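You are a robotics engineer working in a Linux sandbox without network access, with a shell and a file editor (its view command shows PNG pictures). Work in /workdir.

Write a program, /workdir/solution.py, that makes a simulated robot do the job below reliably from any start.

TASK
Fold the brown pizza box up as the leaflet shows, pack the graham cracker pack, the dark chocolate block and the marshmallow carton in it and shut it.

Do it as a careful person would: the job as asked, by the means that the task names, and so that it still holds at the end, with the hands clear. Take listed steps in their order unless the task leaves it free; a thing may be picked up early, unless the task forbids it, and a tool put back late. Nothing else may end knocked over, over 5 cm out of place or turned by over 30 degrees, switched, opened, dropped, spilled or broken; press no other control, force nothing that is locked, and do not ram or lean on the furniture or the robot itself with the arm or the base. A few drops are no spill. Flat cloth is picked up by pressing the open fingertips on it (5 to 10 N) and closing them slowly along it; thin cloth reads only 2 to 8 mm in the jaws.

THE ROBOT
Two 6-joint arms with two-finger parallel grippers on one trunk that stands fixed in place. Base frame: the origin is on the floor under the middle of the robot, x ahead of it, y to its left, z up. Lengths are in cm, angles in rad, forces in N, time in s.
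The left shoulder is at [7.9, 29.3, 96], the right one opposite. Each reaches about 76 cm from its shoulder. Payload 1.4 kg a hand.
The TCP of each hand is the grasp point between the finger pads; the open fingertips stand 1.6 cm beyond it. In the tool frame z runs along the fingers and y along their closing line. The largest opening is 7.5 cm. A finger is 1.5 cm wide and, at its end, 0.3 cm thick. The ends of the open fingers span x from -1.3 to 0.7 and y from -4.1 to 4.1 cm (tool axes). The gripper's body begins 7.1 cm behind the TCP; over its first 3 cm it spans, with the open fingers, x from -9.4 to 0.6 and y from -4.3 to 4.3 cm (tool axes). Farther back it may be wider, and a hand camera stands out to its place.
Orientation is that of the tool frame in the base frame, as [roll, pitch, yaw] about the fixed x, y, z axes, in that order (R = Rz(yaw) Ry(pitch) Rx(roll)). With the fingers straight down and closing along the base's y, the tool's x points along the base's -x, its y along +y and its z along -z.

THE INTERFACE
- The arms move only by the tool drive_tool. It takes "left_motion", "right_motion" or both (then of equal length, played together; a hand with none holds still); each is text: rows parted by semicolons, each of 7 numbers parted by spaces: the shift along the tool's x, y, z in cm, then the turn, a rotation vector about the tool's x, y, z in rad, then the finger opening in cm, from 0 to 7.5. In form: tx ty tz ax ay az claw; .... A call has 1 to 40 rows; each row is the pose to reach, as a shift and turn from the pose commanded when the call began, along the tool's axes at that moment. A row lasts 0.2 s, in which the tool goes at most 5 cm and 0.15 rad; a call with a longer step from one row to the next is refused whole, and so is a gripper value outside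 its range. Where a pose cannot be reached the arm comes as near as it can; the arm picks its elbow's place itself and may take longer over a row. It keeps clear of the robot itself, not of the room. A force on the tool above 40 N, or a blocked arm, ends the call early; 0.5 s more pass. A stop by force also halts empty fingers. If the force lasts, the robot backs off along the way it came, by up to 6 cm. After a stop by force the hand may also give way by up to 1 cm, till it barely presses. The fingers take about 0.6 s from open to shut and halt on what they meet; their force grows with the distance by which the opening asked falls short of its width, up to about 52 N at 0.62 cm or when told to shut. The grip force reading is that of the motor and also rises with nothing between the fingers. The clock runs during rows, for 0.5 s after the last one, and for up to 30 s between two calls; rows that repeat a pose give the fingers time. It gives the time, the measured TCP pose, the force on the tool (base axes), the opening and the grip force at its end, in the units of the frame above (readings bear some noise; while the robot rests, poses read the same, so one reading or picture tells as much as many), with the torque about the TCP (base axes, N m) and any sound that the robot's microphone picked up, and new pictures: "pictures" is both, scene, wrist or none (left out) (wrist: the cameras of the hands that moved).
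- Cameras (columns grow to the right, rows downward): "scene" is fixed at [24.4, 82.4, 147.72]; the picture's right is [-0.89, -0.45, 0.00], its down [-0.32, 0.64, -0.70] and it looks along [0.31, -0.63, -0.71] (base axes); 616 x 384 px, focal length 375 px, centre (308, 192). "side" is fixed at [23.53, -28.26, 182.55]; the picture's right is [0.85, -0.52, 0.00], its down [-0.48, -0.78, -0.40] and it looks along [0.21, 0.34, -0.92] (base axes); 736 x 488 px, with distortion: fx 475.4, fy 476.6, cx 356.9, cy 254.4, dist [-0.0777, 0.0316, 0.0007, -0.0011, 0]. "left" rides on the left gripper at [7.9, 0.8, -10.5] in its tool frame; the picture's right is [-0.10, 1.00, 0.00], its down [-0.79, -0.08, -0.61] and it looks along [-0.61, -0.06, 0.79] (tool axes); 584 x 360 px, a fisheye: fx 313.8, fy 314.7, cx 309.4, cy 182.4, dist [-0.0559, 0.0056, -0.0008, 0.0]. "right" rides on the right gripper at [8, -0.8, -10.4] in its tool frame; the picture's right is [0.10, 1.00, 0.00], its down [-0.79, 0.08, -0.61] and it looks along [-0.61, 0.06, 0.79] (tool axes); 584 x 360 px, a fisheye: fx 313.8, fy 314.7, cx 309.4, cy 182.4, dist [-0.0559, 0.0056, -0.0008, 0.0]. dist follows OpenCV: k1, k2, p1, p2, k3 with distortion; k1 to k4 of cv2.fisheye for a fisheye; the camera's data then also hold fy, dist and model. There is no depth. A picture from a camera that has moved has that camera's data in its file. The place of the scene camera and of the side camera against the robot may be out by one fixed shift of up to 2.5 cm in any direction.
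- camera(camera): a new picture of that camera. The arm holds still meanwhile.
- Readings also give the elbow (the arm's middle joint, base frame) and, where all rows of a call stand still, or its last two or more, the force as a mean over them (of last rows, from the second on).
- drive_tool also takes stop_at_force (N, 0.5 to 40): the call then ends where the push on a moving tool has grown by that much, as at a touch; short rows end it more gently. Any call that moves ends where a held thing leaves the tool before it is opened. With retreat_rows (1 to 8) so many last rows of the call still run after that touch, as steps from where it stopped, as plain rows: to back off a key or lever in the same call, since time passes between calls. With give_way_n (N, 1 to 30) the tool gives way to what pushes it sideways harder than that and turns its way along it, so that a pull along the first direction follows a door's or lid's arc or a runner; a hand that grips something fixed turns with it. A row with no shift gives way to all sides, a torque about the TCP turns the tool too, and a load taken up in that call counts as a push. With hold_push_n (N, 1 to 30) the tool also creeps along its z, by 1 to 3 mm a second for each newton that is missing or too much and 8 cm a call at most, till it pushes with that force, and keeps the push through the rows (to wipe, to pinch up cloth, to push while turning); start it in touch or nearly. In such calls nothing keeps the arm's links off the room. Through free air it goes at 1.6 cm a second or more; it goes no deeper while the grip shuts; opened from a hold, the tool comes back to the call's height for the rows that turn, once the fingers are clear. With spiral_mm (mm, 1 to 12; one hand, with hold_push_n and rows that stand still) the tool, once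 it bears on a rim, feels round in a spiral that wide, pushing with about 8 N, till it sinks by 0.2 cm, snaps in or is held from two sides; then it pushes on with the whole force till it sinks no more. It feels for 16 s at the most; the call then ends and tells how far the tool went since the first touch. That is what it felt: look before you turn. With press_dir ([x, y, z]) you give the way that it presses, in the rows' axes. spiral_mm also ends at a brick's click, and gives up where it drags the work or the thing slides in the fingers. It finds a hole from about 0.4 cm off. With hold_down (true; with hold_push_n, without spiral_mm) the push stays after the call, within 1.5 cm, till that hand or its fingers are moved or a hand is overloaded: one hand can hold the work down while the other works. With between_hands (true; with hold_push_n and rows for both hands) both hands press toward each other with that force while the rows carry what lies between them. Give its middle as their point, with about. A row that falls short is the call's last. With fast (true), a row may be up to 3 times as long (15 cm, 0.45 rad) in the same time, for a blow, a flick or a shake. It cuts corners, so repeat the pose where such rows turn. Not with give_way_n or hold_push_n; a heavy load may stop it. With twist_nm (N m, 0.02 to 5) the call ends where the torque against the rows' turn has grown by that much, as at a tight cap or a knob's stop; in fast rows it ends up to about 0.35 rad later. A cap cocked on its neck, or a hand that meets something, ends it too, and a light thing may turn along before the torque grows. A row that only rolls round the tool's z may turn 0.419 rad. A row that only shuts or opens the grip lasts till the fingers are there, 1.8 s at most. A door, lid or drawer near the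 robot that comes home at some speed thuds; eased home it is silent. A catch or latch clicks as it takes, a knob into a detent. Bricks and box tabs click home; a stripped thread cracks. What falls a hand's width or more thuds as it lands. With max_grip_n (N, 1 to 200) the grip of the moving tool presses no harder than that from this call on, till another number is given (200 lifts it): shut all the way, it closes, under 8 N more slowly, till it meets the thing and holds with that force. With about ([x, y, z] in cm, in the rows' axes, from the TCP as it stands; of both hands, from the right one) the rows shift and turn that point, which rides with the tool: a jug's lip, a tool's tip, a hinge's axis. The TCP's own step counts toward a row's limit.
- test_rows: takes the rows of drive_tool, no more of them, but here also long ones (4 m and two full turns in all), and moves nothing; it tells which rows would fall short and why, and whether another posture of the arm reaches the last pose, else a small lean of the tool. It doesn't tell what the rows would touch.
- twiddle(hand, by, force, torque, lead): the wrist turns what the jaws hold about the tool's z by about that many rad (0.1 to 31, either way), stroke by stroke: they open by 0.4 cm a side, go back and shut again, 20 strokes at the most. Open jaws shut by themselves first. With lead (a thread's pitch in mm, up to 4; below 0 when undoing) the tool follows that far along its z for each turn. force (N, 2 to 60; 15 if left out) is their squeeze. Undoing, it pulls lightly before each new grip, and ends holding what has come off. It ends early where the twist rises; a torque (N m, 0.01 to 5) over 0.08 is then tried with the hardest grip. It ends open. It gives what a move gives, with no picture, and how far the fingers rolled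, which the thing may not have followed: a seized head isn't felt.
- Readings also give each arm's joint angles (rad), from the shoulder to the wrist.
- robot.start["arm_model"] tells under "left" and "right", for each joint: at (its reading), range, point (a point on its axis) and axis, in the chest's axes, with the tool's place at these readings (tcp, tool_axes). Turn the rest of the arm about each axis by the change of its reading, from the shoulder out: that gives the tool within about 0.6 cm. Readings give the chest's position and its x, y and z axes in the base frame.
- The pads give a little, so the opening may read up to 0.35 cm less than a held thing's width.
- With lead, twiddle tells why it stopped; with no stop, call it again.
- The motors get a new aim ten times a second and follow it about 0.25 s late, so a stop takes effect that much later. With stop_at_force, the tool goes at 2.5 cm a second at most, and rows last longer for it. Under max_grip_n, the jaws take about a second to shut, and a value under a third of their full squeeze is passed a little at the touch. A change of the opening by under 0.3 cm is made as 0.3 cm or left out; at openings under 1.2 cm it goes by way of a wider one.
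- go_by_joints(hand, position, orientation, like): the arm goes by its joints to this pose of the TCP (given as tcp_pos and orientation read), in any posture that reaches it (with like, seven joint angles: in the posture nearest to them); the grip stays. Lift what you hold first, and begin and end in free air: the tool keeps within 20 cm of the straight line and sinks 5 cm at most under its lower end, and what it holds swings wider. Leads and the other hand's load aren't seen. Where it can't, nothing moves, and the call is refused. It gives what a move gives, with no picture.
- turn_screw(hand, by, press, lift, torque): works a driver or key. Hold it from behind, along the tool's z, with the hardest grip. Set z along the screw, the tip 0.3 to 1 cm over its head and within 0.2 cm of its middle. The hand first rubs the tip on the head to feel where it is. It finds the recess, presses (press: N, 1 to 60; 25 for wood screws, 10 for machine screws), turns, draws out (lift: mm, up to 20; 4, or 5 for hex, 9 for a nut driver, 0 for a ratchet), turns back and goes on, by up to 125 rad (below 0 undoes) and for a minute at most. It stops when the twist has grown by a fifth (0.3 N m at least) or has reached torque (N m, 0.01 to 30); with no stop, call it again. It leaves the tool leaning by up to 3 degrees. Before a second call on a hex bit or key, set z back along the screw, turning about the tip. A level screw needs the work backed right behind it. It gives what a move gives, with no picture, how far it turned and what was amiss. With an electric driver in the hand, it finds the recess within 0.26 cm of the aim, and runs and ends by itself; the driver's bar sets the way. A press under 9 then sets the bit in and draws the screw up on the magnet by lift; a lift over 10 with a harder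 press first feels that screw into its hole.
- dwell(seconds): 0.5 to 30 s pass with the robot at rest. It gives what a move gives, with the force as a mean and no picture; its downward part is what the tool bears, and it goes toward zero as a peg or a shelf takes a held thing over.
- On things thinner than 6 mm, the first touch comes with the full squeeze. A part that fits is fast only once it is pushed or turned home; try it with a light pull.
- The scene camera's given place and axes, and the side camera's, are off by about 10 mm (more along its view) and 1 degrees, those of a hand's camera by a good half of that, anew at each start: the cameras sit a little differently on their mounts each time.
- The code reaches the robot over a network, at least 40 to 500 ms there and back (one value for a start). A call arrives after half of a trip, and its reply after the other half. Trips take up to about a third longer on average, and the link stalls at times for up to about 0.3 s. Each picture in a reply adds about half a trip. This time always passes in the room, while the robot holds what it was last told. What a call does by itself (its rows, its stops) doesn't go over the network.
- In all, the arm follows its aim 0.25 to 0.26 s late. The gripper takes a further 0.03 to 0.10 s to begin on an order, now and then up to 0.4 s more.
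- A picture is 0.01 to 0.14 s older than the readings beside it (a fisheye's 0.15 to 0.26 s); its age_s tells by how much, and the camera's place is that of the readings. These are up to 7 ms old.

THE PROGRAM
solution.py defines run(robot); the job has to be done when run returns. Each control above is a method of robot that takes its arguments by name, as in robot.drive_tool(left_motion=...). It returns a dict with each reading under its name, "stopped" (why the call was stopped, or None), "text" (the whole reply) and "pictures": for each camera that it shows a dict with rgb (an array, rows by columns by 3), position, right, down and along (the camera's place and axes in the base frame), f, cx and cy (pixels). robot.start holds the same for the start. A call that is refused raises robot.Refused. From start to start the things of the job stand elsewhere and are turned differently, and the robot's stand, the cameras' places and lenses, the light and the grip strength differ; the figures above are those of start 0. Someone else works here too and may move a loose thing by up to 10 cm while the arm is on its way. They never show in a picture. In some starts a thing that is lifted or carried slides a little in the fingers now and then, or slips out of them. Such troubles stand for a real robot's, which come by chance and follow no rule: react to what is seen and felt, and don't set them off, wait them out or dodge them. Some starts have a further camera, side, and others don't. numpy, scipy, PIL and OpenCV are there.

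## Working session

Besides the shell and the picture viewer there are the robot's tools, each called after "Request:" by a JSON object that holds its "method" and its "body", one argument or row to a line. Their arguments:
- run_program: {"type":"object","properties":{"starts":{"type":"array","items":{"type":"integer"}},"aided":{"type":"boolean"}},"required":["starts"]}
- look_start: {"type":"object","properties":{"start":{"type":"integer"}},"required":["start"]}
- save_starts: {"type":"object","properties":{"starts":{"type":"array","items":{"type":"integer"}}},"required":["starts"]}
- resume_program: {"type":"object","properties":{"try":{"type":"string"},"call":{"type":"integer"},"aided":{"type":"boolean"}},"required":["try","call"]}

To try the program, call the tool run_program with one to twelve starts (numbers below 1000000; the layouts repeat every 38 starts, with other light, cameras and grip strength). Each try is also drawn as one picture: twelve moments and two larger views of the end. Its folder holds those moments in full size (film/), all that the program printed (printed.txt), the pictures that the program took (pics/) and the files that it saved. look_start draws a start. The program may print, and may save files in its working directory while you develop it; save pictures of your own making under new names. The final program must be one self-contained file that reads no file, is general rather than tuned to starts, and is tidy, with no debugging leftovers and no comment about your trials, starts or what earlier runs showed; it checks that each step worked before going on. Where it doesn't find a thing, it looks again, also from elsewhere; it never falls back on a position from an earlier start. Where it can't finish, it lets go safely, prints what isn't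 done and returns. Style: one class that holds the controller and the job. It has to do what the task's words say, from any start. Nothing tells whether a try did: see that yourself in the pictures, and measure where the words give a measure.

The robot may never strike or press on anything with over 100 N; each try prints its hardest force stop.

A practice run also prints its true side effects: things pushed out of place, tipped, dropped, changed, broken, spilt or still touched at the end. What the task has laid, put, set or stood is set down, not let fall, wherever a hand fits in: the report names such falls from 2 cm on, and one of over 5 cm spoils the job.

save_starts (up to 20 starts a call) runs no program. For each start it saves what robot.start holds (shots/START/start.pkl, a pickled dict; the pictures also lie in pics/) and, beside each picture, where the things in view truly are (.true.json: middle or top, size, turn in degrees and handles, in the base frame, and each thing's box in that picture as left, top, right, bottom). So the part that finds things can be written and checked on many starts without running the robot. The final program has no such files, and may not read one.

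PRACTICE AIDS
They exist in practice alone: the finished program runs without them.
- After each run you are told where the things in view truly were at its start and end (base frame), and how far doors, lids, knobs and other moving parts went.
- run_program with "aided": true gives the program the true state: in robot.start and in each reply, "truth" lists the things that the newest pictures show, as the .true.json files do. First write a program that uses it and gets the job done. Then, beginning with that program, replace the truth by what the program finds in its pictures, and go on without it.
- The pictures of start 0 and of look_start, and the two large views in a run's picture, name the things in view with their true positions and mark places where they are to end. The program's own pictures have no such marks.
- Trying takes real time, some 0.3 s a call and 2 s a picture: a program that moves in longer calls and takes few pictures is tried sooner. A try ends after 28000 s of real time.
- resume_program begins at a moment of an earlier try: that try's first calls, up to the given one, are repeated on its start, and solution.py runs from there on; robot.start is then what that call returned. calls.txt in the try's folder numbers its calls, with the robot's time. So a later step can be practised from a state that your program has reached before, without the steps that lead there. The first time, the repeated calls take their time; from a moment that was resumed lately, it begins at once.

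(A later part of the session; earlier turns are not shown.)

```bash
cd /workdir; sed -n 1,115p src/c_rig.py; cat src/e_fold.py
```

```text
class BoxJob:
    """Moves the arms, keeps track of the box and the things round it, and does the job."""

    def __init__(self, robot):
        self.robot = robot
        self.readings = dict(robot.start)
        self.chance = np.random.default_rng(0)
        self.state = np.zeros(sum(map(len, SLOTS.values())))
        self.spread = np.diag(np.concatenate([*UNKNOWNS.values()]) ** 2.)
        self.state[SLOTS['table']] = CHEST[2] - 22
        self.top = rectangle(80, 17, 110)[::-1, ::-1]
        self.cameras = {camera: self.develop(camera, picture) for camera, picture in robot.start['pictures'].items() if camera not in HANDS}
        self.fixed, self.mounts = list(self.cameras), {}
        for hand in HANDS:
            (p, R), (position, axes) = self.read_pose(hand), pose_of(robot.start['pictures'][hand])
            self.mounts[hand] = (position - p) @ R, R.T @ axes
        self.found, self.packed, self.finished, self.locked = set(), set(), set(), {}
        self.parked, self.aim, self.busy, self.tried, self.doubted = {}, {}, set(), [], np.zeros(3)
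        self.gap = {hand: min(7.5, self.readings[hand + '_finger_gap']) for hand in HANDS}

    # ------------------------------------------------------------ frames and readings

    @property
    def box(self):
        return self.value('box')

    @property
    def table(self):
        return self.value('table')[0]

    @property
    def folds(self):
        return {name: self.state[SLOTS[name][0]] for name in PANELS}

    @property
    def things(self):
        """Blocks round the leaflet and the snacks that have been found."""
        halves = {name: SNACKS[name][0] if name in SNACKS else LEAFLET_HALF for name in self.found}
        return {name: (np.r_[self.value(name)[:2], self.table + half[2] + CARD * (name in self.packed)], turn(2, self.value(name)[2]), half) for name, half in halves.items()}

    def call(self, control, **arguments):
        try:
            reply = getattr(self.robot, control)(**arguments)
        except self.robot.Refused as refusal:
            raise RuntimeError(f'{control} was refused: {refusal}')
        self.readings.update(reply)
        if self.folds['front wall'] > 25 and any(line.startswith('heard') and 'click' in line for line in reply['text'].splitlines()):
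            self.locked = {'front wall': 90, 'wall top': 84, 'inner wall': 96, 'near front ear': 90, 'far front ear': 90}
            for name, angle in self.locked.items():
                self.assume(name, angle)
        return reply

    def joints(self, hand):
        return np.delete(self.readings[hand + '_joint angles'], 2)

    def bent(self, hand, q):
        """The joints' readings, with what the gears give under the load behind the motors."""
        return q - FLEX * (inverse(hand, *self.aim[hand]) - q) if hand in self.aim else q

    def read_pose(self, hand):
        R = Rotation.from_euler('xyz', self.readings[hand + '_orientation']).as_matrix()
        return np.array(self.readings[hand + '_tcp_pos']), R

    def box_frame(self):
        return np.r_[self.box[:2], self.table], turn(2, self.box[2])

    def off_table(self, points):
        """A cost for pressing at points of the box's frame that lie near the table's edge; without end beyond it."""
        origin, Rb = self.box_frame()
        inside = -outside(self.top, origin + points @ Rb.T)
        return np.where(inside > 0, 3 * np.maximum(0, 2.5 - inside) ** 2, np.inf)

    def mounting(self, hand):
        """R and t from the frame in which an arm is read to the room."""
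        errors = self.value(hand)
        R = rotation(errors[9:12])
        return R, CHEST - R @ CHEST + errors[6:9]

    def tip(self, hand, at=TIP):
        """Where a point of the hand truly is, and the hand's axes, in the box's frame."""
        p, R = chain(hand, self.bent(hand, self.joints(hand)) + self.value(hand)[:6])[:2]
        (Rm, tm), (origin, Rb) = self.mounting(hand), self.box_frame()
        return (Rm @ (p + R @ at) + tm - origin) @ Rb, Rb.T @ Rm @ R

    def joints_for(self, hand, tips, R, at=TIP):
        """The readings with which a point of the hand is at these places of the box's frame."""
        (Rm, tm), (origin, Rb) = self.mounting(hand), self.box_frame()
        p = ((tips - apply(R, at)) @ Rb.T + origin - tm) @ Rm
        return inverse(hand, p, Rm.T @ Rb @ R) - self.value(hand)[:6]

    def yielding(self, hand, q, force, at=TIP):
        """How far the soft joints give way while a point of the hand pushes with a force."""
        p, R, origins, axes = chain(hand, q)
        levers = np.cross(axes, (p + apply(R, at))[..., None, :] - origins) / 100
        return apply(levers, apply(self.box_frame()[1], force)) * (1 + FLEX) / STIFF

    @staticmethod
    def bearable(hand, q, lead):
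        """The share of a lead of the command over the joints that does not count as a blocked arm."""
        (p, R), (aim, axes) = chain(hand, q)[:2], chain(hand, q + lead)[:2]
        return 1 / np.maximum(1, np.maximum(length(aim - p) / MOST_LAG, length(axes - R).max(-1) / MOST_TWIST))

    def leading(self, hand, q, lead):
        return q + lead * self.bearable(hand, q, lead)[..., None]

    # ------------------------------------------------------------ planning

    def balls(self, hand, q, gap):
        Rm, tm = self.mounting(hand)
        return (arm_balls(hand, q + self.value(hand)[:6], gap) @ Rm.T + tm).astype(np.float32)

    def panel_blocks(self, folds, above=.6):
        origin, Rb = self.box_frame()
        blocks = {}

    # ------------------------------------------------------------ folding

    def holds(self, hand, spots, states):
        """Ways to press a flat panel down at one of these spots."""
        spot, lean, toward, camera = grid(range(len(spots)), (12, 25, 35, 45, 52), range(0, 360, 20), range(0, 360, 30))
        spots = np.array(spots, float)[spot.astype(int)]
        tips = np.c_[spots[:, :2], np.full(len(spots), CARD)]
        R = leaning(lean, toward, camera)
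        path = np.stack([tips + 8 * Z, tips + 4 * Z, tips], 1)
        return tips, R, self.postures(hand, path, R, 0, spots[:, 2] + (lean / 45) ** 2 + self.off_table(tips), states, force=np.outer([0, 0, -27], Z))

    def hold_down(self, hand, tip, R, force=27):
        """Presses the shut fingertips on a flat panel and leaves them there."""
        tip = tip + lowest(R) * Z
        self.park(OTHER[hand])
        self.hover(hand, tip + 8 * Z, R, 0)
        self.touch(hand, tip, R, 0)
        tip[:2] = self.tip(hand)[0][:2]
        self.move(hand, [tip] * 2, R, 0, np.outer([.2, 1], -force * Z), speed=1.5)
        self.busy.add(hand)

    def plan_start(self, name):
        """Chooses the hand and posture for squeezing a flat flap off the table; gives the cost and the choice."""
        out = PANELS[name][1]
        span, most, places = SQUEEZES[name]
        place, skew, pitch, finger = grid(places, range(-20, 21, 10), range(-15, 36, 5), (1, -1))
        R = np.stack([straddling(out, skew, roll, pitch, finger) for roll in (2.5, 2.5, 2 - most)], 1)
        pivot = hinge_of(name, place) + (width_of(name) - span) * out + CARD / 2 * Z
        path = np.stack([pivot + 7 * Z, pivot, pivot], 1)
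        cost = poor_catch(R[:, 0], out) + (pitch / 20) ** 2 + (skew / 12) ** 2 + ((place - places[0]) / 8) ** 2
        cost += self.off_table(pivot + span * out)
        options = []
        for hand in HANDS:
            numbers, costs, _ = self.postures(hand, path, R, span + .8, cost, force=np.outer([0, -28, -28], Z), at=pad(span, -finger)[:, None], best=2, firm=70)
            options += [(cost, hand, pivot[i], skew[i], pitch[i], finger[i]) for i, cost in zip(numbers[:1], costs)]
        return self.cheapest(options)

    def start_flap(self, name, hand, pivot, skew, pitch, finger):
        """One finger presses beside the crease, the other squeezes the flap's edge, and the hand rolls it up."""
        out = PANELS[name][1]
        span, most, _ = SQUEEZES[name]
        wide = span + .8
        R = straddling(out, skew, 2.4, pitch, finger)
        inner = pad(wide, -finger)
        pivot = pivot + lowest(R, wide, -finger) * Z
        self.park(OTHER[hand])
        self.hover(hand, pivot + 7 * Z, R, wide, inner)
        self.touch(hand, pivot, R, wide, inner)
        pivot[:2] = self.tip(hand, inner)[0][:2]
        self.press(hand, pivot, [R] * 2, wide, wide, finger, np.outer([-5, -25], Z), [-1, -5])
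        self.press(hand, pivot, [R] * 4, 0, span, finger, -27 * Z, -5, max_grip_n=13)
        gap = self.readings[hand + '_finger_gap'] + .2
        pivot[:2] = self.tip(hand, pad(gap, -finger))[0][:2]
        rolls = np.array([0, 0, 0, 0, .07, .2, .45, .75, 1, .85, .7]) * most
        axes = rotation(np.outer(np.radians(rolls), np.cross(out, Z))) @ R
        forces, lifts = -28 * Z - np.outer(np.minimum(rolls / 4, 5), out), [-4, -3, -2, -1, 0, 1.5, 2.5, 3, 3, 2, .5]
        for part in (slice(9), slice(9, None)):
            self.press(hand, pivot, axes[part], 0, gap, finger, forces[part], lifts[part])
        self.press(hand, pivot, axes[[-1] * 3], wide, wide, finger, np.outer([-25, -20, 0], Z), 0, max_grip_n=200)
        self.move(hand, [pivot + Z, pivot + 7 * Z], axes[-1], wide, at=inner)

    def press(self, hand, pivot, R, order, gap, finger, force, lift, **options):
        """Presses with one fingertip, at the pivot, while the other, the outer one, lifts."""
        inner, outer = pad(gap, -finger), pad(gap, finger)
        q = self.joints_for(hand, pivot, np.array(R), inner)
        lifting = self.yielding(hand, q, np.outer(lift, Z), outer)
        lead = self.yielding(hand, q, force, inner)
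        self.drive(hand, np.clip(q + lead * self.bearable(hand, q, lead + lifting)[:, None] + lifting, LOW, HIGH), order, .8, **options)

    @staticmethod
    def gripping(name, angles, pitch, finger):
        """Fingertip places and axes (second axis) of hands (first axis) that pinch a flap of the flat blank at these angles."""
        out, radius = PANELS[name][1], width_of(name) - 2.2
        swings = rotation(np.outer(np.radians(angles) - np.pi / 2, np.cross(out, Z)))
        return hinge_of(name) + radius * swings[..., 2], swings @ straddling(out, 0, 0, pitch, finger)[..., None, :, :]

    def bendings(self, hand, name, finger):
        """The best way to bend a flap over in the fingers: its cost, the pitch, the finger and the angle reached."""
        pitch, ways = np.arange(-45., 46, 5), []
        for top, penalty in ((141, 0), (130, 2.5), (115, 5)):
            tips, R = self.gripping(name, [80, 105, top], pitch, finger)
            numbers, costs, _ = self.postures(hand, tips, R, CARD, (pitch / 45) ** 2, touching=PANELS, best=2)
            ways += [(cost + penalty, pitch[i], finger, top) for i, cost in zip(numbers[:1], costs)]
        return self.cheapest(ways)

    def plan_raise(self, name):
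        """Chooses the hands and postures for raising a flap that has been started; gives the cost and the choice."""
        out, width, hinge = PANELS[name][1], width_of(name), hinge_of(name)
        tips = hinge + np.array([(width + 1.2, 8), (width + 1.2, 0), (.8 * width, 2.3), (.6, width - 2.2)]) @ [out, Z]
        forces = np.outer([0, -5, -6, -6], out)
        skew, roll, pitch = grid(range(-20, 21, 10), (-5, 3, 12, 20), range(-20, 46, 5))
        options = []
        for hand in HANDS:
            places, axes, holding = self.holds(OTHER[hand], LIFT_HOLDS[name], [{**self.folds, name: 80}])
            for finger in (1, -1):
                bend = self.bendings(hand, name, finger)
                if bend[0] > HOPELESS:
                    continue
                R = straddling(out, skew, roll, pitch, finger)
                cost = bend[0] + poor_catch(R, out) + (pitch / 30) ** 2 + (skew / 20) ** 2 + ((roll - 14) / 12) ** 2
                path = np.stack([R, R, R, np.broadcast_to(straddling(out, 0, 10, bend[1], finger), R.shape)], 1)
                total, i, j = self.best_pair(self.postures(hand, tips, path, LIFT_GAP, cost, touching=[name], force=forces, at=pad(LIFT_GAP, finger)), holding)
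                if i is not None:
                    options.append((total, hand, R[i], bend[1:], places[j], axes[j]))
        return self.cheapest(options)

    def raise_flap(self, name, hand, R, bend, spot, axes):
        """Lifts a started flap by its edge while the other hand holds its parent down, pinches it and bends it over."""
        out, width, hinge = PANELS[name][1], width_of(name), hinge_of(name)
        finger, first = bend[1], self.folds[name]
        (grip,), (gripping,) = self.gripping(name, [80], *bend[:2])
        at = pad(LIFT_GAP, finger)
        angles = np.r_[first, np.arange(first + 9, 66, 12), 74]
        frames = rotation(np.outer(np.radians(angles), np.cross(out, Z))) @ np.array([out, np.cross(Z, out), Z]).T
        turned = R @ rotation(np.outer(np.interp(angles, [30, 74], [0, 1]), rotvec(R.T @ gripping)))
        bites = np.interp(angles, [first, first + 55], [min(1.7, width * np.sin(np.radians(first)) + .2), 1.7])
        tips = [just_touching(name, {**self.folds, name: angle}, hinge + width * frame[:, 0] + (lowest(A, LIFT_GAP, finger) * (1 - angle / 90) - bite) * Z,
                              A, LIFT_GAP, out, finger) for angle, frame, A, bite in zip(angles, frames, turned, bites)]
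        self.hold_down(OTHER[hand], spot, axes)
        self.hover(hand, tips[0] + 1.2 * out + 8 * Z, R, LIFT_GAP, at)
        self.move(hand, tips[0] + 1.2 * out + Z, R, LIFT_GAP, at=at)
        self.move(hand, [tips[0] + 1.2 * out, tips[0], tips[0]], R, LIFT_GAP, [0 * Z, -1 * out, Z - 4 * out], at, .8)
        forces = apply(frames, np.c_[np.interp(angles, [25, 80], [-4.5, -1]), 0 * angles, np.interp(angles, [10, 50], [3, 4.5])])
        force = self.shove(hand, tips[1:], turned[1:], LIFT_GAP, at, forces[1:], frames[1:], [(3 * (angle > 40), 2, 3.5) for angle in angles[1:]])
        self.pinch(hand, [tips[-1] - .4 * Z, grip, grip, grip], gripping, (3.4, 1.8, .4, .4), np.outer([1, .8, .4, 0], force * [1, 1, 0] - Z), finger)
        self.assume(name, 80)
        self.withdraw(OTHER[hand])
        self.busy.add(hand)
        self.park(OTHER[hand])
        self.bend(hand, name, *bend)

    def bend(self, hand, name, pitch, finger, top):
        """Bends a pinched flap far over, holds it there for the crease to set, and eases it back."""
        angles = np.r_[np.linspace(88, top, 6), np.linspace(top, 86, 6)[1:]]
        tips, R = self.gripping(name, angles, pitch, finger)
        self.move(hand, tips[:6], R[:6], 0, speed=1.2)
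        self.call('dwell', seconds=20)
        self.move(hand, tips[6:], R[6:], 0, speed=.8)
        self.leave_wall(hand, tips[-1], R[-1])

    @staticmethod
    def swings(name, angles):
        """For a flap at these angles: the way to its free edge, along its crease and out of its inner face, as columns."""
        out = PANELS[name][1]
        return rotation(np.outer(np.radians(angles), np.cross(out, Z))) @ np.array([out, np.cross(Z, out), Z]).T

    def plan_crease(self, name):
        """Chooses the hands and postures for pressing a raised side over; gives the cost and the choice."""
        out = PANELS[name][1]
        frames = self.swings(name, [85, 85, 125, 148])
        place, tilt, pitch, finger = grid((0, -3, 3), (8, 16, 24), range(-30, 41, 5), (1, -1))
        R = straddling(out, 0, -tilt, pitch, finger)
        hinges = hinge_of(name, place)
        tips = hinges[:, None] + (width_of(name) - 1.3) * frames[..., 0] + np.outer([6, 0, 0, 0], Z)
        cost = (pitch / 35) ** 2 + ((tilt - 18) / 12) ** 2 + (place / 5) ** 2
        options = []
        for hand in HANDS:
            places, axes, holding = self.holds(OTHER[hand], CREASE_HOLDS, [self.folds, {**self.folds, name: 148}])
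            total, i, j = self.best_pair(self.postures(hand, tips, R, HOOK_GAP, cost, touching=[name], force=frames[..., 2] * np.c_[[0, 0, 5, 15]], at=pad(HOOK_GAP, finger)[:, None]), holding)
            if i is not None:
                options.append((total, hand, hinges[i], R[i], finger[i], places[j], axes[j]))
        return self.cheapest(options)

    def crease(self, name, hand, hinge, R, finger, spot, axes):
        """Presses a raised side far over with the outer fingertip, the inner one hooked over its edge, so that it stays upright."""
        first, at = self.folds[name], pad(HOOK_GAP, finger)
        angles = np.array([first - 8, 98, 112, 126, 137, 142, 145, 146])
        frames = self.swings(name, angles)
        tips = np.array([just_touching(name, {**self.folds, name: angle}, hinge + (width_of(name) - 1.2) * frame[:, 0], R, HOOK_GAP, -frame[:, 2], finger)
                         for angle, frame in zip(angles, frames)])
        forces = frames[..., 2] * np.c_[[0, 1.5, 3, 4.5, 7, 11, 14.5, 15.5]]
        self.hold_down(OTHER[hand], spot, axes)
        self.hover(hand, tips[0] + 6 * Z, R, 3.5, at=pad(3.5, finger))
        self.move(hand, tips[:2], R, 3.5, forces[:2], pad(3.5, finger), 1.2)
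        self.shove(hand, tips[1:], R, HOOK_GAP, at, forces[1:], frames[1:], [(4, 2, 2)] * 7)
        self.call('dwell', seconds=10)
        self.move(hand, tips[-2:0:-1], R, HOOK_GAP, forces[-2:0:-1] * np.c_[[.7, .6, .6, .4, .2, 0]], at, .7)
        self.move(hand, [tips[1], tips[1] + 6 * Z], R, 3, at=pad(3, finger))
        self.withdraw(OTHER[hand])

    def wall_grips(self, hand, wall, places, states=(None,)):
        """Ways to take a raised side by its faces, at one of these places along it."""
        _, out, crease, _ = PANELS[wall]
        place, pitch, finger = grid(range(len(places)), range(-40, 46, 5), (1, -1))
        R = straddling(out, 0, 2, pitch, finger)
        tips = (crease + .1) * out + np.array(places)[place.astype(int), None] * Y + 3 * Z
        return tips, R, self.postures(hand, np.stack([tips + 7 * Z, tips], 1), R, 3.5, (pitch / 45) ** 2 + .3 * place + self.off_table(tips), states, [wall], -12 * Z)

    def take_wall(self, hand, wall, tip, R, press=10):
        """Pinches a raised side and presses it onto the table."""
        astride = tip + (.3 + 4 * np.cos(np.radians(self.folds[wall]))) * PANELS[wall][1]
        self.park(OTHER[hand])
        self.hover(hand, astride + 7 * Z, R, 4.5)
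        self.move(hand, astride, R, 4.5)
        self.pinch(hand, [tip] * 3, R)
        self.busy.add(hand)
        self.assume(wall, 88, 3)
        self.move(hand, self.tip(hand)[0], R, 0, -press * Z)

    def leave_wall(self, hand, tip, R):
        self.move(hand, tip, R, 0, speed=.8)
        self.move(hand, [tip] * 3, R, [.8, 2, 4.5], speed=.4)
        self.move(hand, tip + 7 * Z, R, 4.5)
        self.busy.discard(hand)
```

```bash
cd /workdir; cat dev/aid.py dev/mkaid.sh dev/last.sh; bash dev/last.sh runs/083_start95 moves 330 395
```

```text
import sys,os,pickle,re,time,traceback,importlib
for k in('OMP_NUM_THREADS','OPENBLAS_NUM_THREADS'): os.environ[k]='1'
from full import *
np.set_printoptions(precision=1,suppress=True,linewidth=200)
TN={n:'brown pizza box '+n.replace('near','left').replace('far','right').replace('wing','lid wing') for n in PANELS}
AB={n:''.join(w[0] for w in n.split()) for n in [*PANELS,*SNACKS,'box','leaflet']};AB['far wing']='fW';AB['near wing']='nW'
class Aid(BoxJob):
    """the job, logged against the truth; can go on from a saved moment"""
    KEEP=('robot','saved','log','mv','until')
    def __init__(s,robot,run=None,n0=0,until=None,blind=False):
        s.log=open('log.txt','w',buffering=1);s.mv=open('moves.txt','w',buffering=1);s.saved={};s.until=until;s.robot=robot
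        if run:
            s.__dict__.update(pickle.load(open('/workdir/runs/%s/state%d.pkl'%(run,n0),'rb')))
            s.cameras={h:{**c,'table':np.zeros(c['shape'],bool)} for h,c in s.cameras.items()}
        else:
            s.nc=0;s.T={};s.TT={};s.take(robot.start)
            if blind: robot.start['pictures'].pop('side',0);s.say('NO SIDE CAMERA')
            BoxJob.__init__(s,robot)
        s.t0=time.time()
    def say(s,*a): print('#%d'%s.nc,*a,file=s.log);print('#%d'%s.nc,*a,file=s.mv)
    def take(s,r):
        for t in (r.get('truth') or []): s.T[t['name']]=t;s.TT[t['name']]=s.nc
    def call(s,control,**a):
        try: r=BoxJob.call(s,control,**a)
        finally: s.nc+=1
        for ln in r['text'].split('\n'):
            if not re.match(r'(time_s|(left|right)_(tcp|ori|wrist|moment|finger|gripper|joint|elbow)|chest|(left|right) joints allow|truth|taken|stops so far|(left|right)_mean)',ln) and ln.strip(): s.say('  >>',ln[:200])
        s.take(r);return r
    def save(s):
        d={k:v for k,v in s.__dict__.items() if k not in s.KEEP}
        d['cameras']={h:{**{k:v for k,v in c.items() if np.ndim(v) <2 or k=='pose'},'shape':c['table'].shape} if 0 else {**{k:v for k,v in c.items() if not(isinstance(v,np.ndarray) and v.size>100)},'shape':c['table'].shape} for h,c in s.cameras.items()}
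        d['readings']={k:v for k,v in s.readings.items() if k not in('pictures','truth')}
        pickle.dump(d,open('state%d.pkl'%s.nc,'wb'))
    def true(s):
        t=s.T.get('brown pizza box')
        if not t: return ''
        return '%.1f %.1f y%.0f t%.0f '%(*t['centre'][:2],t['yaw'],t['tilt'])+' '.join(f"{AB[n]}={s.T[TN[n]]['now']:.0f}" for n in PANELS if TN[n] in s.T and abs(s.T[TN[n]]['now'])>.5)
    def errs(s):
        t=s.T.get('brown pizza box')
        if not t: return 'est %s '%s.box+' '.join('%s=%.0f'%(AB[n],a) for n,a in s.folds.items() if a)
        o='e[%.1f %.1f %.1f]'%(*(s.box[:2]-t['centre'][:2]),np.degrees(s.box[2])-t['yaw'])
        o+=''.join(' %s%+.0f'%(AB[n],s.folds[n]-s.T[TN[n]]['now']) for n in PANELS if TN[n] in s.T and abs(s.folds[n]-s.T[TN[n]]['now'])>3)
        for n in SNACKS:
            if n in s.found and n in s.T:
                e=s.value(n)[:2]-s.T[n]['centre'][:2]-(s.box[:2]-t['centre'][:2]);a=(np.degrees(s.value(n)[2])-s.T[n]['yaw']+90)%180-90
                if length(e)>.8 or abs(a)>5: o+=' %s%s%.0f'%(AB[n],e,a)
        return o
    def drive(s,h,q,*a,**k):
        try: BoxJob.drive(s,h,q,*a,**k)
        finally:
            f=sys._getframe(1)
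            while f.f_code.co_name in('move','press','pinch','touch'): f=f.f_back
            at=sys._getframe(1).f_locals.get('at',TIP);at=np.reshape(at,(-1,3))[-1];want=sys._getframe(1).f_locals.get('tips')
            if f.f_code.co_name!='travel': print('#%d'%s.nc,h[0],f.f_code.co_name,'' if want is None else np.reshape(want,(-1,3))[-1],'at',s.tip(h,at)[0],'F',*np.round(s.readings[h+'_wrist_force']).astype(int),'g%.2f'%s.readings[h+'_finger_gap'],s.lag(h),'|',s.true(),file=s.mv)
    def lag(s,h):
        if h not in s.aim: return ''
        p,R=s.read_pose(h);d=length(p-s.aim[h][0]);return 'L%.0f/%.2f'%(d,length(rotvec(R.T@s.aim[h][1]))) if d>7 else ''
    def picture(s,c):
        p=BoxJob.picture(s,c);p['nc']=s.nc;print(s.nc,c,*p.get('joints',[]),file=open('taken.txt','a'));return p
    def hover(s,h,*a,**k):
        b=s.box
        try: BoxJob.hover(s,h,*a,**k)
        finally: print('#%d'%s.nc,h[0],'glance',s.lastfit,(s.box-b)*[1,1,57],s.errs(),file=s.mv)
    def fit(s,p,t,*a):
        s.lastfit=BoxJob.fit(s,p,t,*a);s.__dict__.setdefault('fits',[]).append(int(s.lastfit));return s.lastfit
    def observe(s,*a):
        s.fits=[]
        try: BoxJob.observe(s,*a)
        finally: s.say('  seen',s.errs(),s.fits if len(s.fits)>12 or min(s.fits,default=0)<0 else '','|',s.true());s.save()
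    def survey(s):
        s.fits=[]
        try: BoxJob.survey(s)
        finally: s.say('survey',s.errs(),'z%.2f'%s.table,s.fits[20:28],s.fits[44:],'|',s.true());s.save()
    def seek(s,n,p):
        try: BoxJob.seek(s,n,p)
        finally:
            if s.finished: t=s.T.get(n,{});s.say('  sought',AB[n],s.value(n),t.get('centre'),t.get('yaw'),t.get('tilt'))
    def locate(s,*N):
        s.fits=[]
        try: BoxJob.locate(s,*N);s.say('  located',*['%s%s%s t%s'%(AB[n],'' if n in s.packed else ' OUT',s.snack_pose(n)[0],s.T.get(n,{}).get('tilt')) for n in N],s.errs(),s.fits)
        finally: s.save()
    def arrange(s,t,planner,ideal):
        def p():
            r=planner();s.cost=r[0];return r
        return BoxJob.arrange(s,t,p,ideal)
    def attempt(s,action,*a):
        if s.until and s.until in action.__name__+' '+a[0]: raise KeyboardInterrupt
        s.say('%s %s'%(action.__name__,AB[a[0]]),*([a[1],a[2]] if action.__name__=='slide' else ['c%.0f'%getattr(s,'cost',0),a[1][0]]),'t=%.0f/%.0f'%(s.readings['time_s'],time.time()-s.t0))
        def run(*a):
            try: action(*a)
            except RuntimeError as e: s.say('  TROUBLE',e,[f.name+':%d'%f.lineno for f in traceback.extract_tb(e.__traceback__)[1:4]],'|',s.true());raise
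        BoxJob.attempt(s,run,*a)
    def go(s):
        try: s.work()
        except KeyboardInterrupt: pass
        except Exception: s.say(traceback.format_exc()[-900:])
        s.say('END t=%.0f/%.0f'%(s.readings['time_s'],time.time()-s.t0),len(s.finished),'|',s.true())
# one file: the job, and the logging round it
cd /workdir; python3 - <<'P'
f=open('dev/full.py').read();a=open('dev/aid.py').read()
a=a.replace('from full import *\n','').replace("""            s.__dict__.update(pickle.load(open('/workdir/runs/%s/state%d.pkl'%(run,n0),'rb')))\n""","")
head,a=a.split('np.set_printoptions',1)
open('solution.py','w').write(head+f[:f.index('def run(robot)')]+'np.set_printoptions'+a+'\ndef run(robot):\n    Aid(robot).go()\n')
P
python3 -c "import ast;ast.parse(open('/workdir/solution.py').read())"
# usage: last.sh [run prefix] [file] [from] [to]
d=/workdir/runs/$1; python3 - $d/${2:-log}.txt ${3:-0} ${4:-99999} <<'P'
import sys,re
prev={}
for ln in open(sys.argv[1]):
    ln=ln.rstrip()
    if 'stops so far' in ln: continue
    if '|' in ln:
        a,b=ln.rsplit('|',1);w=b.split();cur={'box':' '.join(w[:4]),**dict(x.split('=') for x in w[4:])}
        ch=[(v if k=='box' else k+'='+v) for k,v in cur.items() if prev.get(k)!=v]+[k+'=0' for k in prev if k not in cur];prev=cur
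        ln=a+'| '+' '.join(ch)
    m=re.match(r'#(\d+)',ln)
    if m and not int(sys.argv[2])<=int(m[1])<=int(sys.argv[3]): continue
    print(re.sub(r'\[ +','[',re.sub(r' +',' ',ln)).replace('-0.0','0').replace('. ',' ').replace('.]',']')[:230])
PTraceback (most recent call last):
  File "<stdin>", line 3, in <module>
FileNotFoundError: [Errno 2] No such file or directory: '/workdir/runs/runs/083_start95/moves.txt'
```

```bash
cd /workdir; bash dev/last.sh 083_start95 moves 325 400; ls runs/083_start95 | head -80; sed -n 380,388p runs/083_start95/calls.txt | cut -c1-600
```

```text
#325 l leave_wall [-8.8 0 10 ] at [-8.9 0.1 9.8] F 0 0 -4 g4.53 | 
#333 seen e[-1.1 -0.6 -0.5] | 
#333 raise_flap fs c8 r t=909/1616
#336 l glance 122 [0.1 -0.1 0 ] e[-1.0 -0.7 -0.5]
#337 l hold_down [-2 4 1.5] at [-1.8 4.1 1.8] F -3 1 2 g0.00 | 
#338 l hold_down [-2 4 0.1] at [-1.8 4.1 0.3] F -2 0 2 g0.00 | 
#339 l hold_down [-1.8 4.1 0.5] at [-1.9 4 0.2] F 0 -2 26 g0.00 L9/0.29 | 44.1 11.6 y-8 t0
#341 r glance 77 [1 0.3 0.3] e[0.0 -0.5 -0.2] dcb[-1.1 -0.9]-1 mc[-1.2 -0.5]-0 gcp[-1.2 -0.6]0
#342 r raise_flap [15.7 0 1.5] at [16.2 0.5 2.5] F -9 -5 3 g5.05 | 
#343 >> stopped in row 3 (right hand): the force on the tool passed its limit at 40 N (the readings are from after the stop); the commanded pose is now the measured one
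#343 r raise_flap [14.5 0 0.5] at [14.6 -0.9 -1.1] F 4 2 -1 g5.05 | 44.1 11.4 y-8 t0
#343 TROUBLE the right arm stopped: stopped in row 3 (right hand): the force on the tool passed its limit at 40 N (the readings are from after the stop); the commanded pose is now the measured one ['raise_flap:1283', 'move:694', '
#345 r release at [12.5 0.7 1.1] F -3 -2 0 g7.50 | ns=65
#346 r withdraw [12.5 -2.3 8.9] at [12.3 -2.9 7.9] F 4 3 1 g7.50 | 
#347 l release at [-2.8 3.5 0.3] F -1 0 3 g0.00 | 
#348 l withdraw [-2.8 3.5 8.3] at [-3.5 3.6 7.4] F 0 0 -2 g0.00 | 
#359 seen e[-1.0 -0.6 -0.4] | 
#359 slide b [42 11 -0.1] left t=968/1729
#362 l glance 107 [0.1 -0.1 0.1] e[-0.9 -0.7 -0.4]
#363 l take_wall [-10.7 0 3 ] at [-10.6 -0 3.2] F -1 1 0 g4.47 | 
#364 l take_wall [-8.8 0 3 ] at [-8.7 -0.1 3.6] F -3 1 3 g0.23 | 44.2 11.3 y-8 t0 ns=87
#365 l take_wall [-8.7 -0.1 3.6] at [-8.7 -0.1 3.7] F -2 1 0 g0.23 | 
#366 l slide [-9.9 0.1 3.1] at [-8.8 -0.2 3.6] F 4 -4 1 g0.23 | 44.2 11.4 y-8 t0 ns=86
#367 l leave_wall [-8.8 0 3 ] at [-7.6 -0.3 3.6] F 2 -2 2 g0.23 | 44.1 11.4 y-8 t0
#368 l leave_wall [-8.8 0 3 ] at [-8.8 0 3 ] F 0 1 0 g4.50 | 44.3 11.4 y-8 t0 ns=66
#369 l leave_wall [-8.8 0 10 ] at [-8.9 0.1 9.8] F 0 0 -2 g4.50 | 
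#377 seen e[-1.0 -0.7 -0.2] | 
#377 raise_flap fs c35 r t=1030/1840
#380 l glance 122 [0 -0.2 -0 ] e[-0.9 -0.9 -0.2]
#381 l hold_down [-2 4 1.5] at [-1.8 4.1 1.6] F 0 1 1 g0.00 | 
#382 l hold_down [-2 4 0.1] at [-1.8 4.1 0.3] F 0 1 1 g0.00 | 
#383 l hold_down [-1.8 4.1 0.5] at [-1.8 4.1 0.2] F 0 -1 25 g0.00 L9/0.29 | 
#385 r glance 80 [1.1 0.3 0.2] e[0.2 -0.5 -0.1] dcb[-1.3 -0.8]-2 mc[-1.4 -0.4]-1 gcp[-1.4 -0.6]0
#386 >> stopped in row 3 (right hand): the force on the tool passed its limit at 93 N (the readings are from after the stop); the commanded pose is now the measured one
#386 r raise_flap [15.7 0 1.5] at [15.3 -0.3 1.7] F -10 -4 -4 g5.00 | 44.3 11.3 y-8 t0 ns=65 fs=8
#386 TROUBLE the right arm stopped: stopped in row 3 (right hand): the force on the tool passed its limit at 93 N (the readings are from after the stop); the commanded pose is now the measured one ['raise_flap:1282', 'move:694', '
#388 r release at [13.3 1 3.1] F 5 2 -1 g7.50 | 
#389 r withdraw [10.3 -2 9.7] at [10 -2.1 9.4] F 9 6 -1 g7.50 | 
#390 l release at [-2.9 3.6 0.2] F 1 0 3 g0.00 | 
#391 l withdraw [-2.9 3.6 8.2] at [-3.5 3.7 7.3] F -3 0 -1 g0.00 | 
calls.txt
film
film.png
log.txt
moves.txt
pics
printed.txt
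solution.py
state1010.pkl
state1047.pkl
state113.pkl
state145.pkl
state163.pkl
state182.pkl
state200.pkl
state218.pkl
state248.pkl
state266.pkl
state297.pkl
state315.pkl
state333.pkl
state359.pkl
state377.pkl
state402.pkl
state420.pkl
state43.pkl
state451.pkl
state483.pkl
state511.pkl
state541.pkl
state570.pkl
state590.pkl
state609.pkl
state628.pkl
state652.pkl
state676.pkl
state706.pkl
state742.pkl
state765.pkl
state788.pkl
state807.pkl
state826.pkl
state859.pkl
state877.pkl
state903.pkl
state921.pkl
state947.pkl
state97.pkl
state973.pkl
state985.pkl
state997.pkl
taken.txt
380 1059.3 s camera
381 1061.0 s drive_tool
382 1062.5 s drive_tool
383 1065.1 s drive_tool
384 1070.8 s drive_tool
385 1071.2 s camera
386 1073.4 s drive_tool
387 1074.8 s dwell
388 1076.7 s drive_tool
```

```bash
cd /workdir; cat src/k_job.py; cat src/g_front.py
```

```text
    # ------------------------------------------------------------ making room

    def course(self, thing, goal, shares):
        """Rotations and shifts, in the box's frame, that take a thing these shares of its way to a goal."""
        start, (origin, Rb) = self.value(thing), self.box_frame()
        middle, way = (np.r_[start[:2], self.table] - origin) @ Rb, np.r_[(goal - start)[:2], 0] @ Rb
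        spins = turn(2, np.multiply(shares, goal[2] - start[2]))
        return spins, middle - spins @ middle + np.outer(shares, way)

    def way_is_clear(self, thing, goal, carried=False):
        """Tells if a thing can slide to a goal, or at least lie there, well on the table and without coming near anything else."""
        (R, t), (plate, local, _), (origin, Rb) = self.plates(thing), RIMS[thing], self.box_frame()
        spins, shifts = self.course(thing, goal, [1] if carried else np.linspace(0, 1, 8))
        weight, inside, room = (6 * Y, 4, 2) if thing == 'box' else (self.snack_pose(thing)[0], 8, 3)
        points = np.r_[[weight], ((apply(R[plate], local) + t[plate])[::2] - origin) @ Rb]
        points = (points @ np.swapaxes(spins, 1, 2) + shifts[:, None]) @ Rb.T + origin
        blocks = {**self.things, **({} if thing == 'box' else self.panel_blocks(self.folds, 0))}
        gaps = (distance_to_block(points, block).min(1) for name, block in blocks.items() if name != thing and name not in self.packed)
        return outside(self.top, points[-1, 0]) < -inside and all(gap.min() > (room if carried else min(gap[0] - .1, 2)) for gap in gaps)

    def handles(self, thing):
        return [side for side in LIFT_HOLDS if thing == 'box' and self.folds[side] > 50]

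    def plan_slide(self, thing, goal):
        """Chooses how to slide a thing: the box by a raised side if it has one, else, without turning, under pressing fingertips."""
        walls = self.handles(thing)
        if not (walls or goal[2] == self.value(thing)[2]) or not self.way_is_clear(thing, goal):
            return np.inf,
        if walls:
            wall, place, pitch, finger = grid(range(len(walls)), (0, -4, 4), range(-40, 41, 10), (1, -1))
            out = np.array([PANELS[side][1] for side in walls])[wall.astype(int)]
            tips, gap = 8.75 * out + np.outer(place, Y) + 3 * Z, 3.5
            R, cost = straddling(out.T, 0, 2, pitch, finger), (pitch / 45) ** 2 + (place / 8) ** 2
        else:
            skew, pitch = grid(range(0, 360, 10), range(-20, 61, 5))
            spot, gap = CARD * Z if thing == 'box' else self.snack_pose(thing)[0] + PLATES[thing][1] * Z, 1.5
            tips, R, cost = np.tile(spot, (len(skew), 1)), straddling(Y, skew, 0, pitch, 1), (pitch / 40) ** 2
        (spin,), (shift,) = self.course(thing, goal, [1])
        ends = tips @ spin.T + shift if walls else tips + SLIP * shift
        path = np.stack([tips + 7 * Z, tips, ends, ends + 7 * Z], 1)
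        states = [self.folds] * 2 + [dict.fromkeys(PANELS, 0.) if thing == 'box' else self.folds] * 2
        options = []
        for hand in HANDS:
            numbers, costs, _ = self.postures(hand, path, np.stack([R, R, spin @ R, spin @ R], 1), gap, cost, states, [thing, *walls], -8 * Z, best=1, stepwise=True)
            options += [(cost, self.slide, goal, hand, tips[i], R[i], gap, walls and walls[int(wall[i])]) for i, cost in zip(numbers, costs)]
        return self.cheapest(options)

    def slide(self, thing, goal, hand, tip, R, gap, wall):
        spins, shifts = self.course(thing, goal, np.linspace(0, 1, 7))
        if wall:
            angle = self.folds[wall]
            self.take_wall(hand, wall, tip, R, 0)
            tips = apply(spins, tip) + shifts + .1 * Z
            self.move(hand, tips, spins @ R, 0, speed=1.5)
            self.move(hand, tips[-1] + .8 * np.clip(tips[-1] - self.tip(hand)[0], -1.5, 1.5) * [1, 1, 0], spins[-1] @ R, 0, speed=1)
            self.assume(thing, goal, (1, 1, .05))
            self.assume(wall, angle, 3)
            return self.leave_wall(hand, tip, R)
        tip, press = tip + lowest(R, gap) * Z, 12 if thing == 'box' else 6
        tips = tip + SLIP * shifts
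        self.park(OTHER[hand])
        self.hover(hand, tip + 7 * Z, R, gap, thing=thing)
        self.touch(hand, tip, R, gap)
        self.move(hand, tip, R, gap, -press * Z, speed=1)
        self.move(hand, tips, R, gap, press * (.4 * unit(tips[-1] - tips[0]) - Z), speed=1.2)
        self.move(hand, [tips[-1], tips[-1] + 7 * Z], R, gap, speed=1.5)
        self.assume(thing, goal, (1, 1, .05))

    def plan_transfer(self, name, goal):
        """Chooses how to carry a snack to a free place; gives the cost, the action and its choice."""
        if not self.way_is_clear(name, goal, True):
            return np.inf,
        (middle, axes), ((spin,), (shift,)) = self.snack_pose(name), self.course(name, goal, [1])
        cost, *choice = self.plan_carry(name, spin @ axes, (spin @ middle + shift) * [1, 1, 0] + np.outer([3, 0], Z))
        return cost, self.carry, *choice

    def better_place(self, thing, planner, ideal, cost):
        """How to get a thing to a place at which a plan is easier, near the ideal one and the present one; or None."""
        start, scale = self.value(thing), np.array([4, 8, .25] if thing == 'box' else [6, 6, 1])
        yaws = np.arange(-.6, .91, .15) if self.handles(thing) else [start[2]] + [0] * (thing in SNACKS)
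        goals = np.transpose(grid(np.arange(30, 55 if thing == 'box' else 63, 2), np.arange(-43, 29, 3), yaws))
        goals = goals[np.argsort(length((goals - ideal) / scale) + .4 * length((goals - start) / scale) + self.chance.random(len(goals)) / 2)]
        best, tried = (min(cost - 3, HOPELESS), None), 0
        for plan_shift, goal in product([self.plan_transfer] * (thing in SNACKS) + [self.plan_slide], goals):
            effort, *shift = plan_shift(thing, goal)
            if effort < COLLIDING:
                self.state[SLOTS[thing]] = goal
                best = self.cheapest([best, (planner()[0], shift)])
                self.state[SLOTS[thing]] = start
                tried += 1
            if best[1] and best[0] < EASY - 2 + tried / 3 or tried > (12 if best[0] < COLLIDING - 2 and thing == 'box' else 150):
                break
        return best[1]

    def arrange(self, thing, planner, ideal):
        """Gives a planner's choice, after shifting the thing to a better place if need be."""
        cost, *choice = planner()
        for shifts in range(5):
            shift = cost > EASY + 3 * shifts and self.better_place(thing, planner, ideal, cost)
            if not shift:
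                break
            self.attempt(shift[0], thing, *shift[1:])
            self.tried.clear()
            if thing == 'box':
                self.observe([{side: self.folds[side] for side in self.handles(thing)}])
            else:
                self.seek(thing, self.overview())
            cost, *choice = planner()
        if cost >= HOPELESS:
            raise RuntimeError(f'the hands cannot get at the {thing}')
        return choice

    # ------------------------------------------------------------ the job

    def attempt(self, action, *arguments):
        try:
            action(*arguments)
        except RuntimeError as trouble:
            print(f'Starting this step afresh, as {trouble}.')
            self.release()

    def fold(self, *steps):
        """Takes steps till the last one is seen to have worked, each time the first whose crease is not bent enough.

        A step is: its crease, the least angle, the angles that it usually leaves, its planner and action, a good place for the box,
        and the angles that it may leave when it fails.
        """
        tries = np.zeros(len(steps))
        while True:
            wanting = [self.folds[name] < least * (1 - .025 * count) for (name, least, *_), count in zip(steps, tries)]
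            if not wanting[-1]:
                return
            number = max((k + 1 for k in range(len(steps)) if not wanting[k]), default=0)
            name, _, hoped, planner, action, ideal, *mishaps = steps[number]
            tries[number] += 1
            if tries[number] == 1:
                self.tried.clear()
            if tries[number] > 7:
                raise RuntimeError(f'the {name} does not stay folded')
            choice = self.arrange('box', lambda: planner(name), ideal)
            before = {crease: self.folds[crease] for crease in hoped}
            self.attempt(action, name, *choice)
            self.observe([hoped, before, {crease: (hoped[crease] + before[crease]) / 2 for crease in hoped}, *mishaps])

    def lock(self, *steps):
        """Folds the front wall by these steps, and presses it down till its tabs are heard to click."""
        for _ in range(4):
            self.fold(*steps)
            if not self.locked:
                self.attempt(self.seat_tabs, 'wall top', *self.arrange('box', lambda: self.plan_seat('wall top'), STATION))
                self.observe([{name: self.folds[name] for name in FRONT}, steps[-2][2]])
            if self.locked:
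                return
        print('The tabs of the inner wall were not heard to click.')

    def plan_stow(self, name):
        """The cost of a snack's place: for packing it from there, and for lying where the box is to be folded."""
        place, (middle, R, half) = self.box, self.things[name]
        self.state[SLOTS['box']] = PACKING_STATION
        cost = self.plan_pack(name)[0]
        self.state[SLOTS['box']] = place
        return min(cost, HOPELESS) + 12 * (middle[1] + np.abs(R[1]) @ half > STATION[1] - 23),

    def stow(self):
        for name in 2 * sorted(SNACKS, key=lambda name: self.value(name)[1]):
            with suppress(RuntimeError):
                self.arrange(name, lambda: self.plan_stow(name), STORE)

    def chores(self):
        """What the job consists of, in the order of the leaflet."""

        def start(name):
            return name, 7, {name: 15}, self.plan_start, self.start_flap, STATION

        def lift(side):
            return start(side), (side, 58, {side: 74}, self.plan_raise, self.raise_flap, STATION)

        def crease(side):
            ears = {name: -14 for name in PANELS if PANELS[name][0] == side}
            return *lift(side), (side, 87.5, {side: 88, **ears}, self.plan_crease, self.crease, STATION)

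        def ear(name):
            return f'folding the {name}', self.fold, (name, 70, {name: 88, PANELS[name][0]: 88}, self.plan_ear, self.fold_ear, STATION)

        def lid(*angles):
            return dict(zip(LID, angles))

        def twist(name, least, angle, ideal):
            return name, least, {**lid(32, 4, -6), name: angle}, self.plan_twist, self.twist, ideal

        return [('finding the things', self.survey),
                ('making room', self.stow),
                *((f'raising the {side}', self.fold, *lift(side)) for side in LIFT_HOLDS),
                *((f'creasing the {side}', self.fold, *crease(side)) for side in LIFT_HOLDS),
                ('loosening the inner wall', self.fold, start('inner wall')),
                ear('near front ear'), ear('far front ear'),
                ('locking the front wall', self.lock, start('inner wall'),
                 ('front wall', 30, dict(zip(FRONT, (46, 8, 16))), self.plan_front, self.roll_front, STATION),
                 ('inner wall', 80, dict(zip(FRONT, (90, 80, 98))), self.plan_lock, self.lock_front, STATION)),
                ear('near back ear'), ear('far back ear'),
                ('raising the back wall', self.fold, start('lid flap'), ('back wall', 22, lid(37, 9, 2), self.plan_lid, self.raise_lid, STATION)),
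                ('folding the near wing', self.fold, twist('near wing', 83, 90, (44, 8, .1))),
                ('folding the far wing', self.fold, twist('far wing', 83, 90, (45, 7, .6))),
                ('folding the lid flap', self.fold, twist('lid flap', 50, 66, (44, 8, .2))),
                ('setting the box to be packed', self.arrange, 'box', lambda: self.plan_shut('lid'), PACKING_STATION),
                *((f'packing the {name}', self.pack_snack, name) for name in SNACKS),
                ('checking what is packed', self.check_packing),
                ('shutting the lid', self.fold, (*twist('lid flap', 38, 66, (44, 8, .2)), lid(60, 30, 66)),
                 ('lid', 86, lid(89, 92, 87), self.plan_shut, self.shut_lid, PACKING_STATION, lid(84, 60, 66), lid(84, 60, 0)))]

    def work(self):
        chores = self.chores()
        try:
            for what, action, *arguments in chores:
                if what not in self.finished:
                    action(*arguments)
                    self.finished.add(what)
        except RuntimeError as trouble:
            print(f'Giving up, as {trouble}. Not done: {", ".join(what for what, *_ in chores if what not in self.finished)}.')
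            self.release()
        for hand in self.parked:
            with suppress(RuntimeError):
                self.park(hand)


def run(robot):
    BoxJob(robot).work()

    def plan_front(self, name):
        """Chooses the hands and postures for rolling the front wall over the ears; gives the cost and the choice."""
        skew, pitch, finger = grid((-10, 0, 10), range(-15, 31, 5), (1, -1))
        R = np.stack([straddling(-Y, skew, roll, pitch, finger) for roll in (25, 25, 35, 38, 42, 0, 0)], 1)
        tips = np.array([(-22.5, 8), (-22.5, .6), (-15, 8), (-6.5, 8.5), (-7.3, 4), (-8.8, 2.4), (-8.8, 9)]) @ [Y, Z]
        cost = (pitch / 12) ** 2 + (skew / 6) ** 2 + poor_catch(R[:, 0], -Y)
        options = []
        for hand in HANDS:
            places, axes, holding = self.holds(OTHER[hand], FRONT_HOLDS, [self.folds])
            total, i, j = self.best_pair(self.postures(hand, tips, R, 3, cost, touching=PANELS), holding)
            if i is not None:
                options.append((total, hand, skew[i], pitch[i], finger[i], places[j], axes[j]))
        return self.cheapest(options)

    def roll_front(self, name, hand, skew, pitch, finger, spot, axes):
        """Wedges under the inner wall and stands the front wall up by it."""

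        def way(angle):
            return -np.cos(np.radians(angle)) * Y + np.sin(np.radians(angle)) * Z

        def leaned(roll):
            return straddling(-Y, skew, roll, pitch, finger)

        R, at = leaned(25), pad(LIFT_GAP, finger)
        self.hold_down(OTHER[hand], spot, axes)
        start = -22 * Y + lowest(R, LIFT_GAP, finger) * Z
        self.hover(hand, start + 8 * Z, R, LIFT_GAP, at)
        edge = start + 1.7 * Y
        self.touch(hand, start, R, LIFT_GAP, at)
        self.move(hand, [edge - .2 * Z, edge], R, LIFT_GAP, [Y, 4 * Y], at, 1.2)
        tips, frames, forces, rolls = [], [], [], []
        for wall, bend, radius, roll, force in ((3, 13, 5.2, 32, (-4, 1.5)), (8, 22, 4.8, 40, (-3, 2)), (15, 32, 4.3, 40, (-2.5, 2)), (25, 36, 4, 40, (-2, 2)),
                                                (40, 34, 4, 38, (-1.5, 2)), (55, 30, 4, 38, (-1, 2)), (72, 30, 4, 38, (-1, 2.5)), (86, 36, 4, 38, (-1.5, 3))):
            tips.append(-9.15 * Y + .15 * Z + 5.7 * way(wall) + radius * way(wall + bend) - .15 * way(wall + bend + 90))
            frames.append(np.array([way(wall + bend), X, way(wall + bend + 90)]).T)
            forces.append(frames[-1] @ [force[0], 0, force[1]])
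            rolls.append(leaned(roll))
        self.shove(hand, tips, np.array(rolls), LIFT_GAP, at, forces, frames, [(2.5 * (k > 0), 1, 3) for k in range(len(tips))])
        self.move(hand, [tips[-2], tips[-3], tips[-3] + 4 * (Z - Y), tips[-3] + 9 * Z - 6 * Y], rolls[-1], LIFT_GAP, at=at, speed=1.5)
        self.withdraw(OTHER[hand])

    def lock_stages(self):
        """States of the inner wall as it is rolled in: the inner fingertip's places, the wall's frames, the pushes, the rolls and openings.

        An inner wall that is curled already would dive outside the ears; then the outer fingertip stands the front wall up first.
        """
        first = [self.folds[crease] for crease in FRONT]
        # the three creases, the fingertip's distance from the last one, the hand's roll, the push along and across the inner wall
        stages = np.array([(first[0] - 15, *first[1:], 4, 35, 0, 0), (*first, 4, 35, 0, 0), (75, 25, 34, 4, 35, -.5, 1.5), (87, 30, 37, 4, 35, -1.5, 3),
                           (88, 36, 43, 4, 35, -1.5, 4), (88, 42, 50, 3.8, 35, -1, 5), (88, 50, 60, 3.6, 35, 0, 6), (88, 60, 70, 3.4, 32, 0, 7)], float)
        states = self.posed(FRONT, stages)
        Rp, tp = map(np.array, zip(*(panel_frames(folds)['inner wall'] for folds in states)))
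        tips, frames = tp - (15.34 + stages[:, 3:4]) * Rp[..., 1], Rp @ np.array([-Y, X, Z]).T
        if self.curled():
            angles = np.r_[first[0] - 12, np.linspace(first[0], 90, 5)]
            states[:6], frames[:6], stages[:6, 4:] = self.posed(FRONT[:1], angles[:, None]), self.swings('front wall', angles), (58, 0, 2)
            tips[:6] = hinge_of('front wall') + frames[:6] @ (4.5, 0, -CARD / 2) + 7 * turn(0, np.radians(58)) @ Y
        return states, tips, frames, apply(frames, stages[:, [5, 5, 6]] * [1, 0, 1]), stages[:, 4], np.array([7] * 6 + [4.9, 4])

    def curled(self):
        return self.folds['wall top'] + self.folds['inner wall'] > 65

    def plan_lock(self, name):
        """Chooses the hands and postures for rolling the inner wall in; gives the cost and the choice."""
        states, tips, _, _, rolls, gaps = self.lock_stages()
        skew, pitch, finger = grid((-10, 0, 10), range(-15, 31, 5), (1, -1))
        R = np.stack([straddling(-Y, skew, roll, pitch, finger) for roll in (rolls[0], *rolls[1::2], -5, 0)], 1)
        tips, gaps = np.r_[[tips[0] + 3 * (Z - Y)], tips[1::2], [(0, -7, .8), (0, -7, 10)]], np.r_[7, gaps[1::2], 3, 4]
        options = []
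        for hand in HANDS:
            places, axes, holding = self.holds(OTHER[hand], FRONT_HOLDS, states[3::3])
            rolling = self.postures(hand, tips, R, gaps, (pitch / 12) ** 2 + (skew / 6) ** 2, [self.folds, *states[1::2], *states[-1:] * 2], PANELS,
                                    at=pad(gaps, -finger[:, None]), stepwise=True)
            total, i, j = self.best_pair(rolling, holding)
            if i is not None:
                options.append((total, hand, skew[i], pitch[i], finger[i], places[j], axes[j]))
        return self.cheapest(options)

    def lock_front(self, name, hand, skew, pitch, finger, spot, axes):
        """Rolls the raised inner wall over the ears with the inner fingertip, pinches it against the front wall and rubs it down."""
        states, tips, frames, forces, rolls, gaps = self.lock_stages()
        R, at = straddling(-Y, skew, rolls, pitch, finger), pad(7, -finger)
        for k in range(6 * self.curled(), len(tips)):
            tips[k] = just_touching(name, states[k], tips[k], R[k], 5, -frames[k, :, 2], -finger)
        self.hold_down(OTHER[hand], spot, axes)
        self.hover(hand, tips[0] + 3 * (Z - Y), R[0], 7, at)
        self.move(hand, tips[:2], R[:2], 7, at=at, speed=1.5)
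        self.shove(hand, tips[2:6], R[2:6], 7, at, forces[2:6], frames[2:6], [(2, 1, 3)] * 4)
        for k in (6, 7):
            self.move(hand, [tips[k]] * 2, R[k], gaps[k], (forces[k, 2] - 3) * Z, pad(gaps[k], -finger), .8)
        if self.tip(hand, pad(gaps[-1], -finger))[0][2] > 5.6:
            raise RuntimeError('the inner wall is caught on the ears')
        for roll, gap, lift in ((12, 3.2, -5), (-5, 3, -4), (-5, 0, 0), (0, 0, 0)):
            R = straddling(-Y, skew, roll, pitch, finger)
            self.move(hand, [(0, -9.35, 1)] * 3, R, gap, lift * Z, pad(max(gap, 1.2), finger), .8)
        if self.readings[hand + '_finger_gap'] > 2.5:
            raise RuntimeError('the inner wall stands across the fingers')
        for height in (1, 2.6, 2.6):
            if not self.locked:
                self.move(hand, [(0, -8.8, height)] * 2, R, 1.3 * (height > 1), speed=.6)
                self.move(hand, [(0, -8.8, height)] * 4, R, 0, max_grip_n=5)
                self.move(hand, [(0, -8.8, z) for z in (height, height, .8, .8)], R, 0, np.outer([4, 8, 8, 11], -Z), speed=.25)
        self.move(hand, [(0, -8.8, 1), (0, -8.8, 1), (0, -8.8, 10)], R, [1.3, 7.5, 7.5], speed=1, max_grip_n=200)
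        self.withdraw(OTHER[hand])

    def plan_seat(self, name):
        """Chooses the hand and posture for pressing on the front wall's top; gives the cost and the choice."""
        skew, roll, pitch, finger = grid((-20, 0, 20), range(-30, 31, 10), (-6, 0, 6), (1, -1))
        R, cost = straddling(X, skew, roll, pitch, finger), (skew / 20) ** 2 + (roll / 25) ** 2 + (pitch / 5) ** 2
        options = []
        for hand in HANDS:
            numbers, costs, _ = self.postures(hand, [(0, -8.7, 12), (0, -8.7, 5.8)], R, 0, cost, touching=PANELS, force=np.outer([0, -22], Z), best=1)
            options += [(cost, hand, R[i]) for i, cost in zip(numbers, costs)]
        return self.cheapest(options)

    def seat_tabs(self, name, hand, R):
        """Presses on the front wall's top, harder and harder, till the tabs click into their slots."""
        top = np.array([0, -8.7, 5.8 + lowest(R)])
        self.park(OTHER[hand])
        self.hover(hand, top + 6 * Z, R, 0)
        self.move(hand, top + Z, R, 0)
        for force in (4, 10, 16, 22):
            if not self.locked and self.tip(hand)[0][2] > 5:
                self.move(hand, [top] * 2, R, 0, -force * Z, speed=.6)
        self.move(hand, [top, top + 6 * Z], R, 0, speed=1.5)
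```

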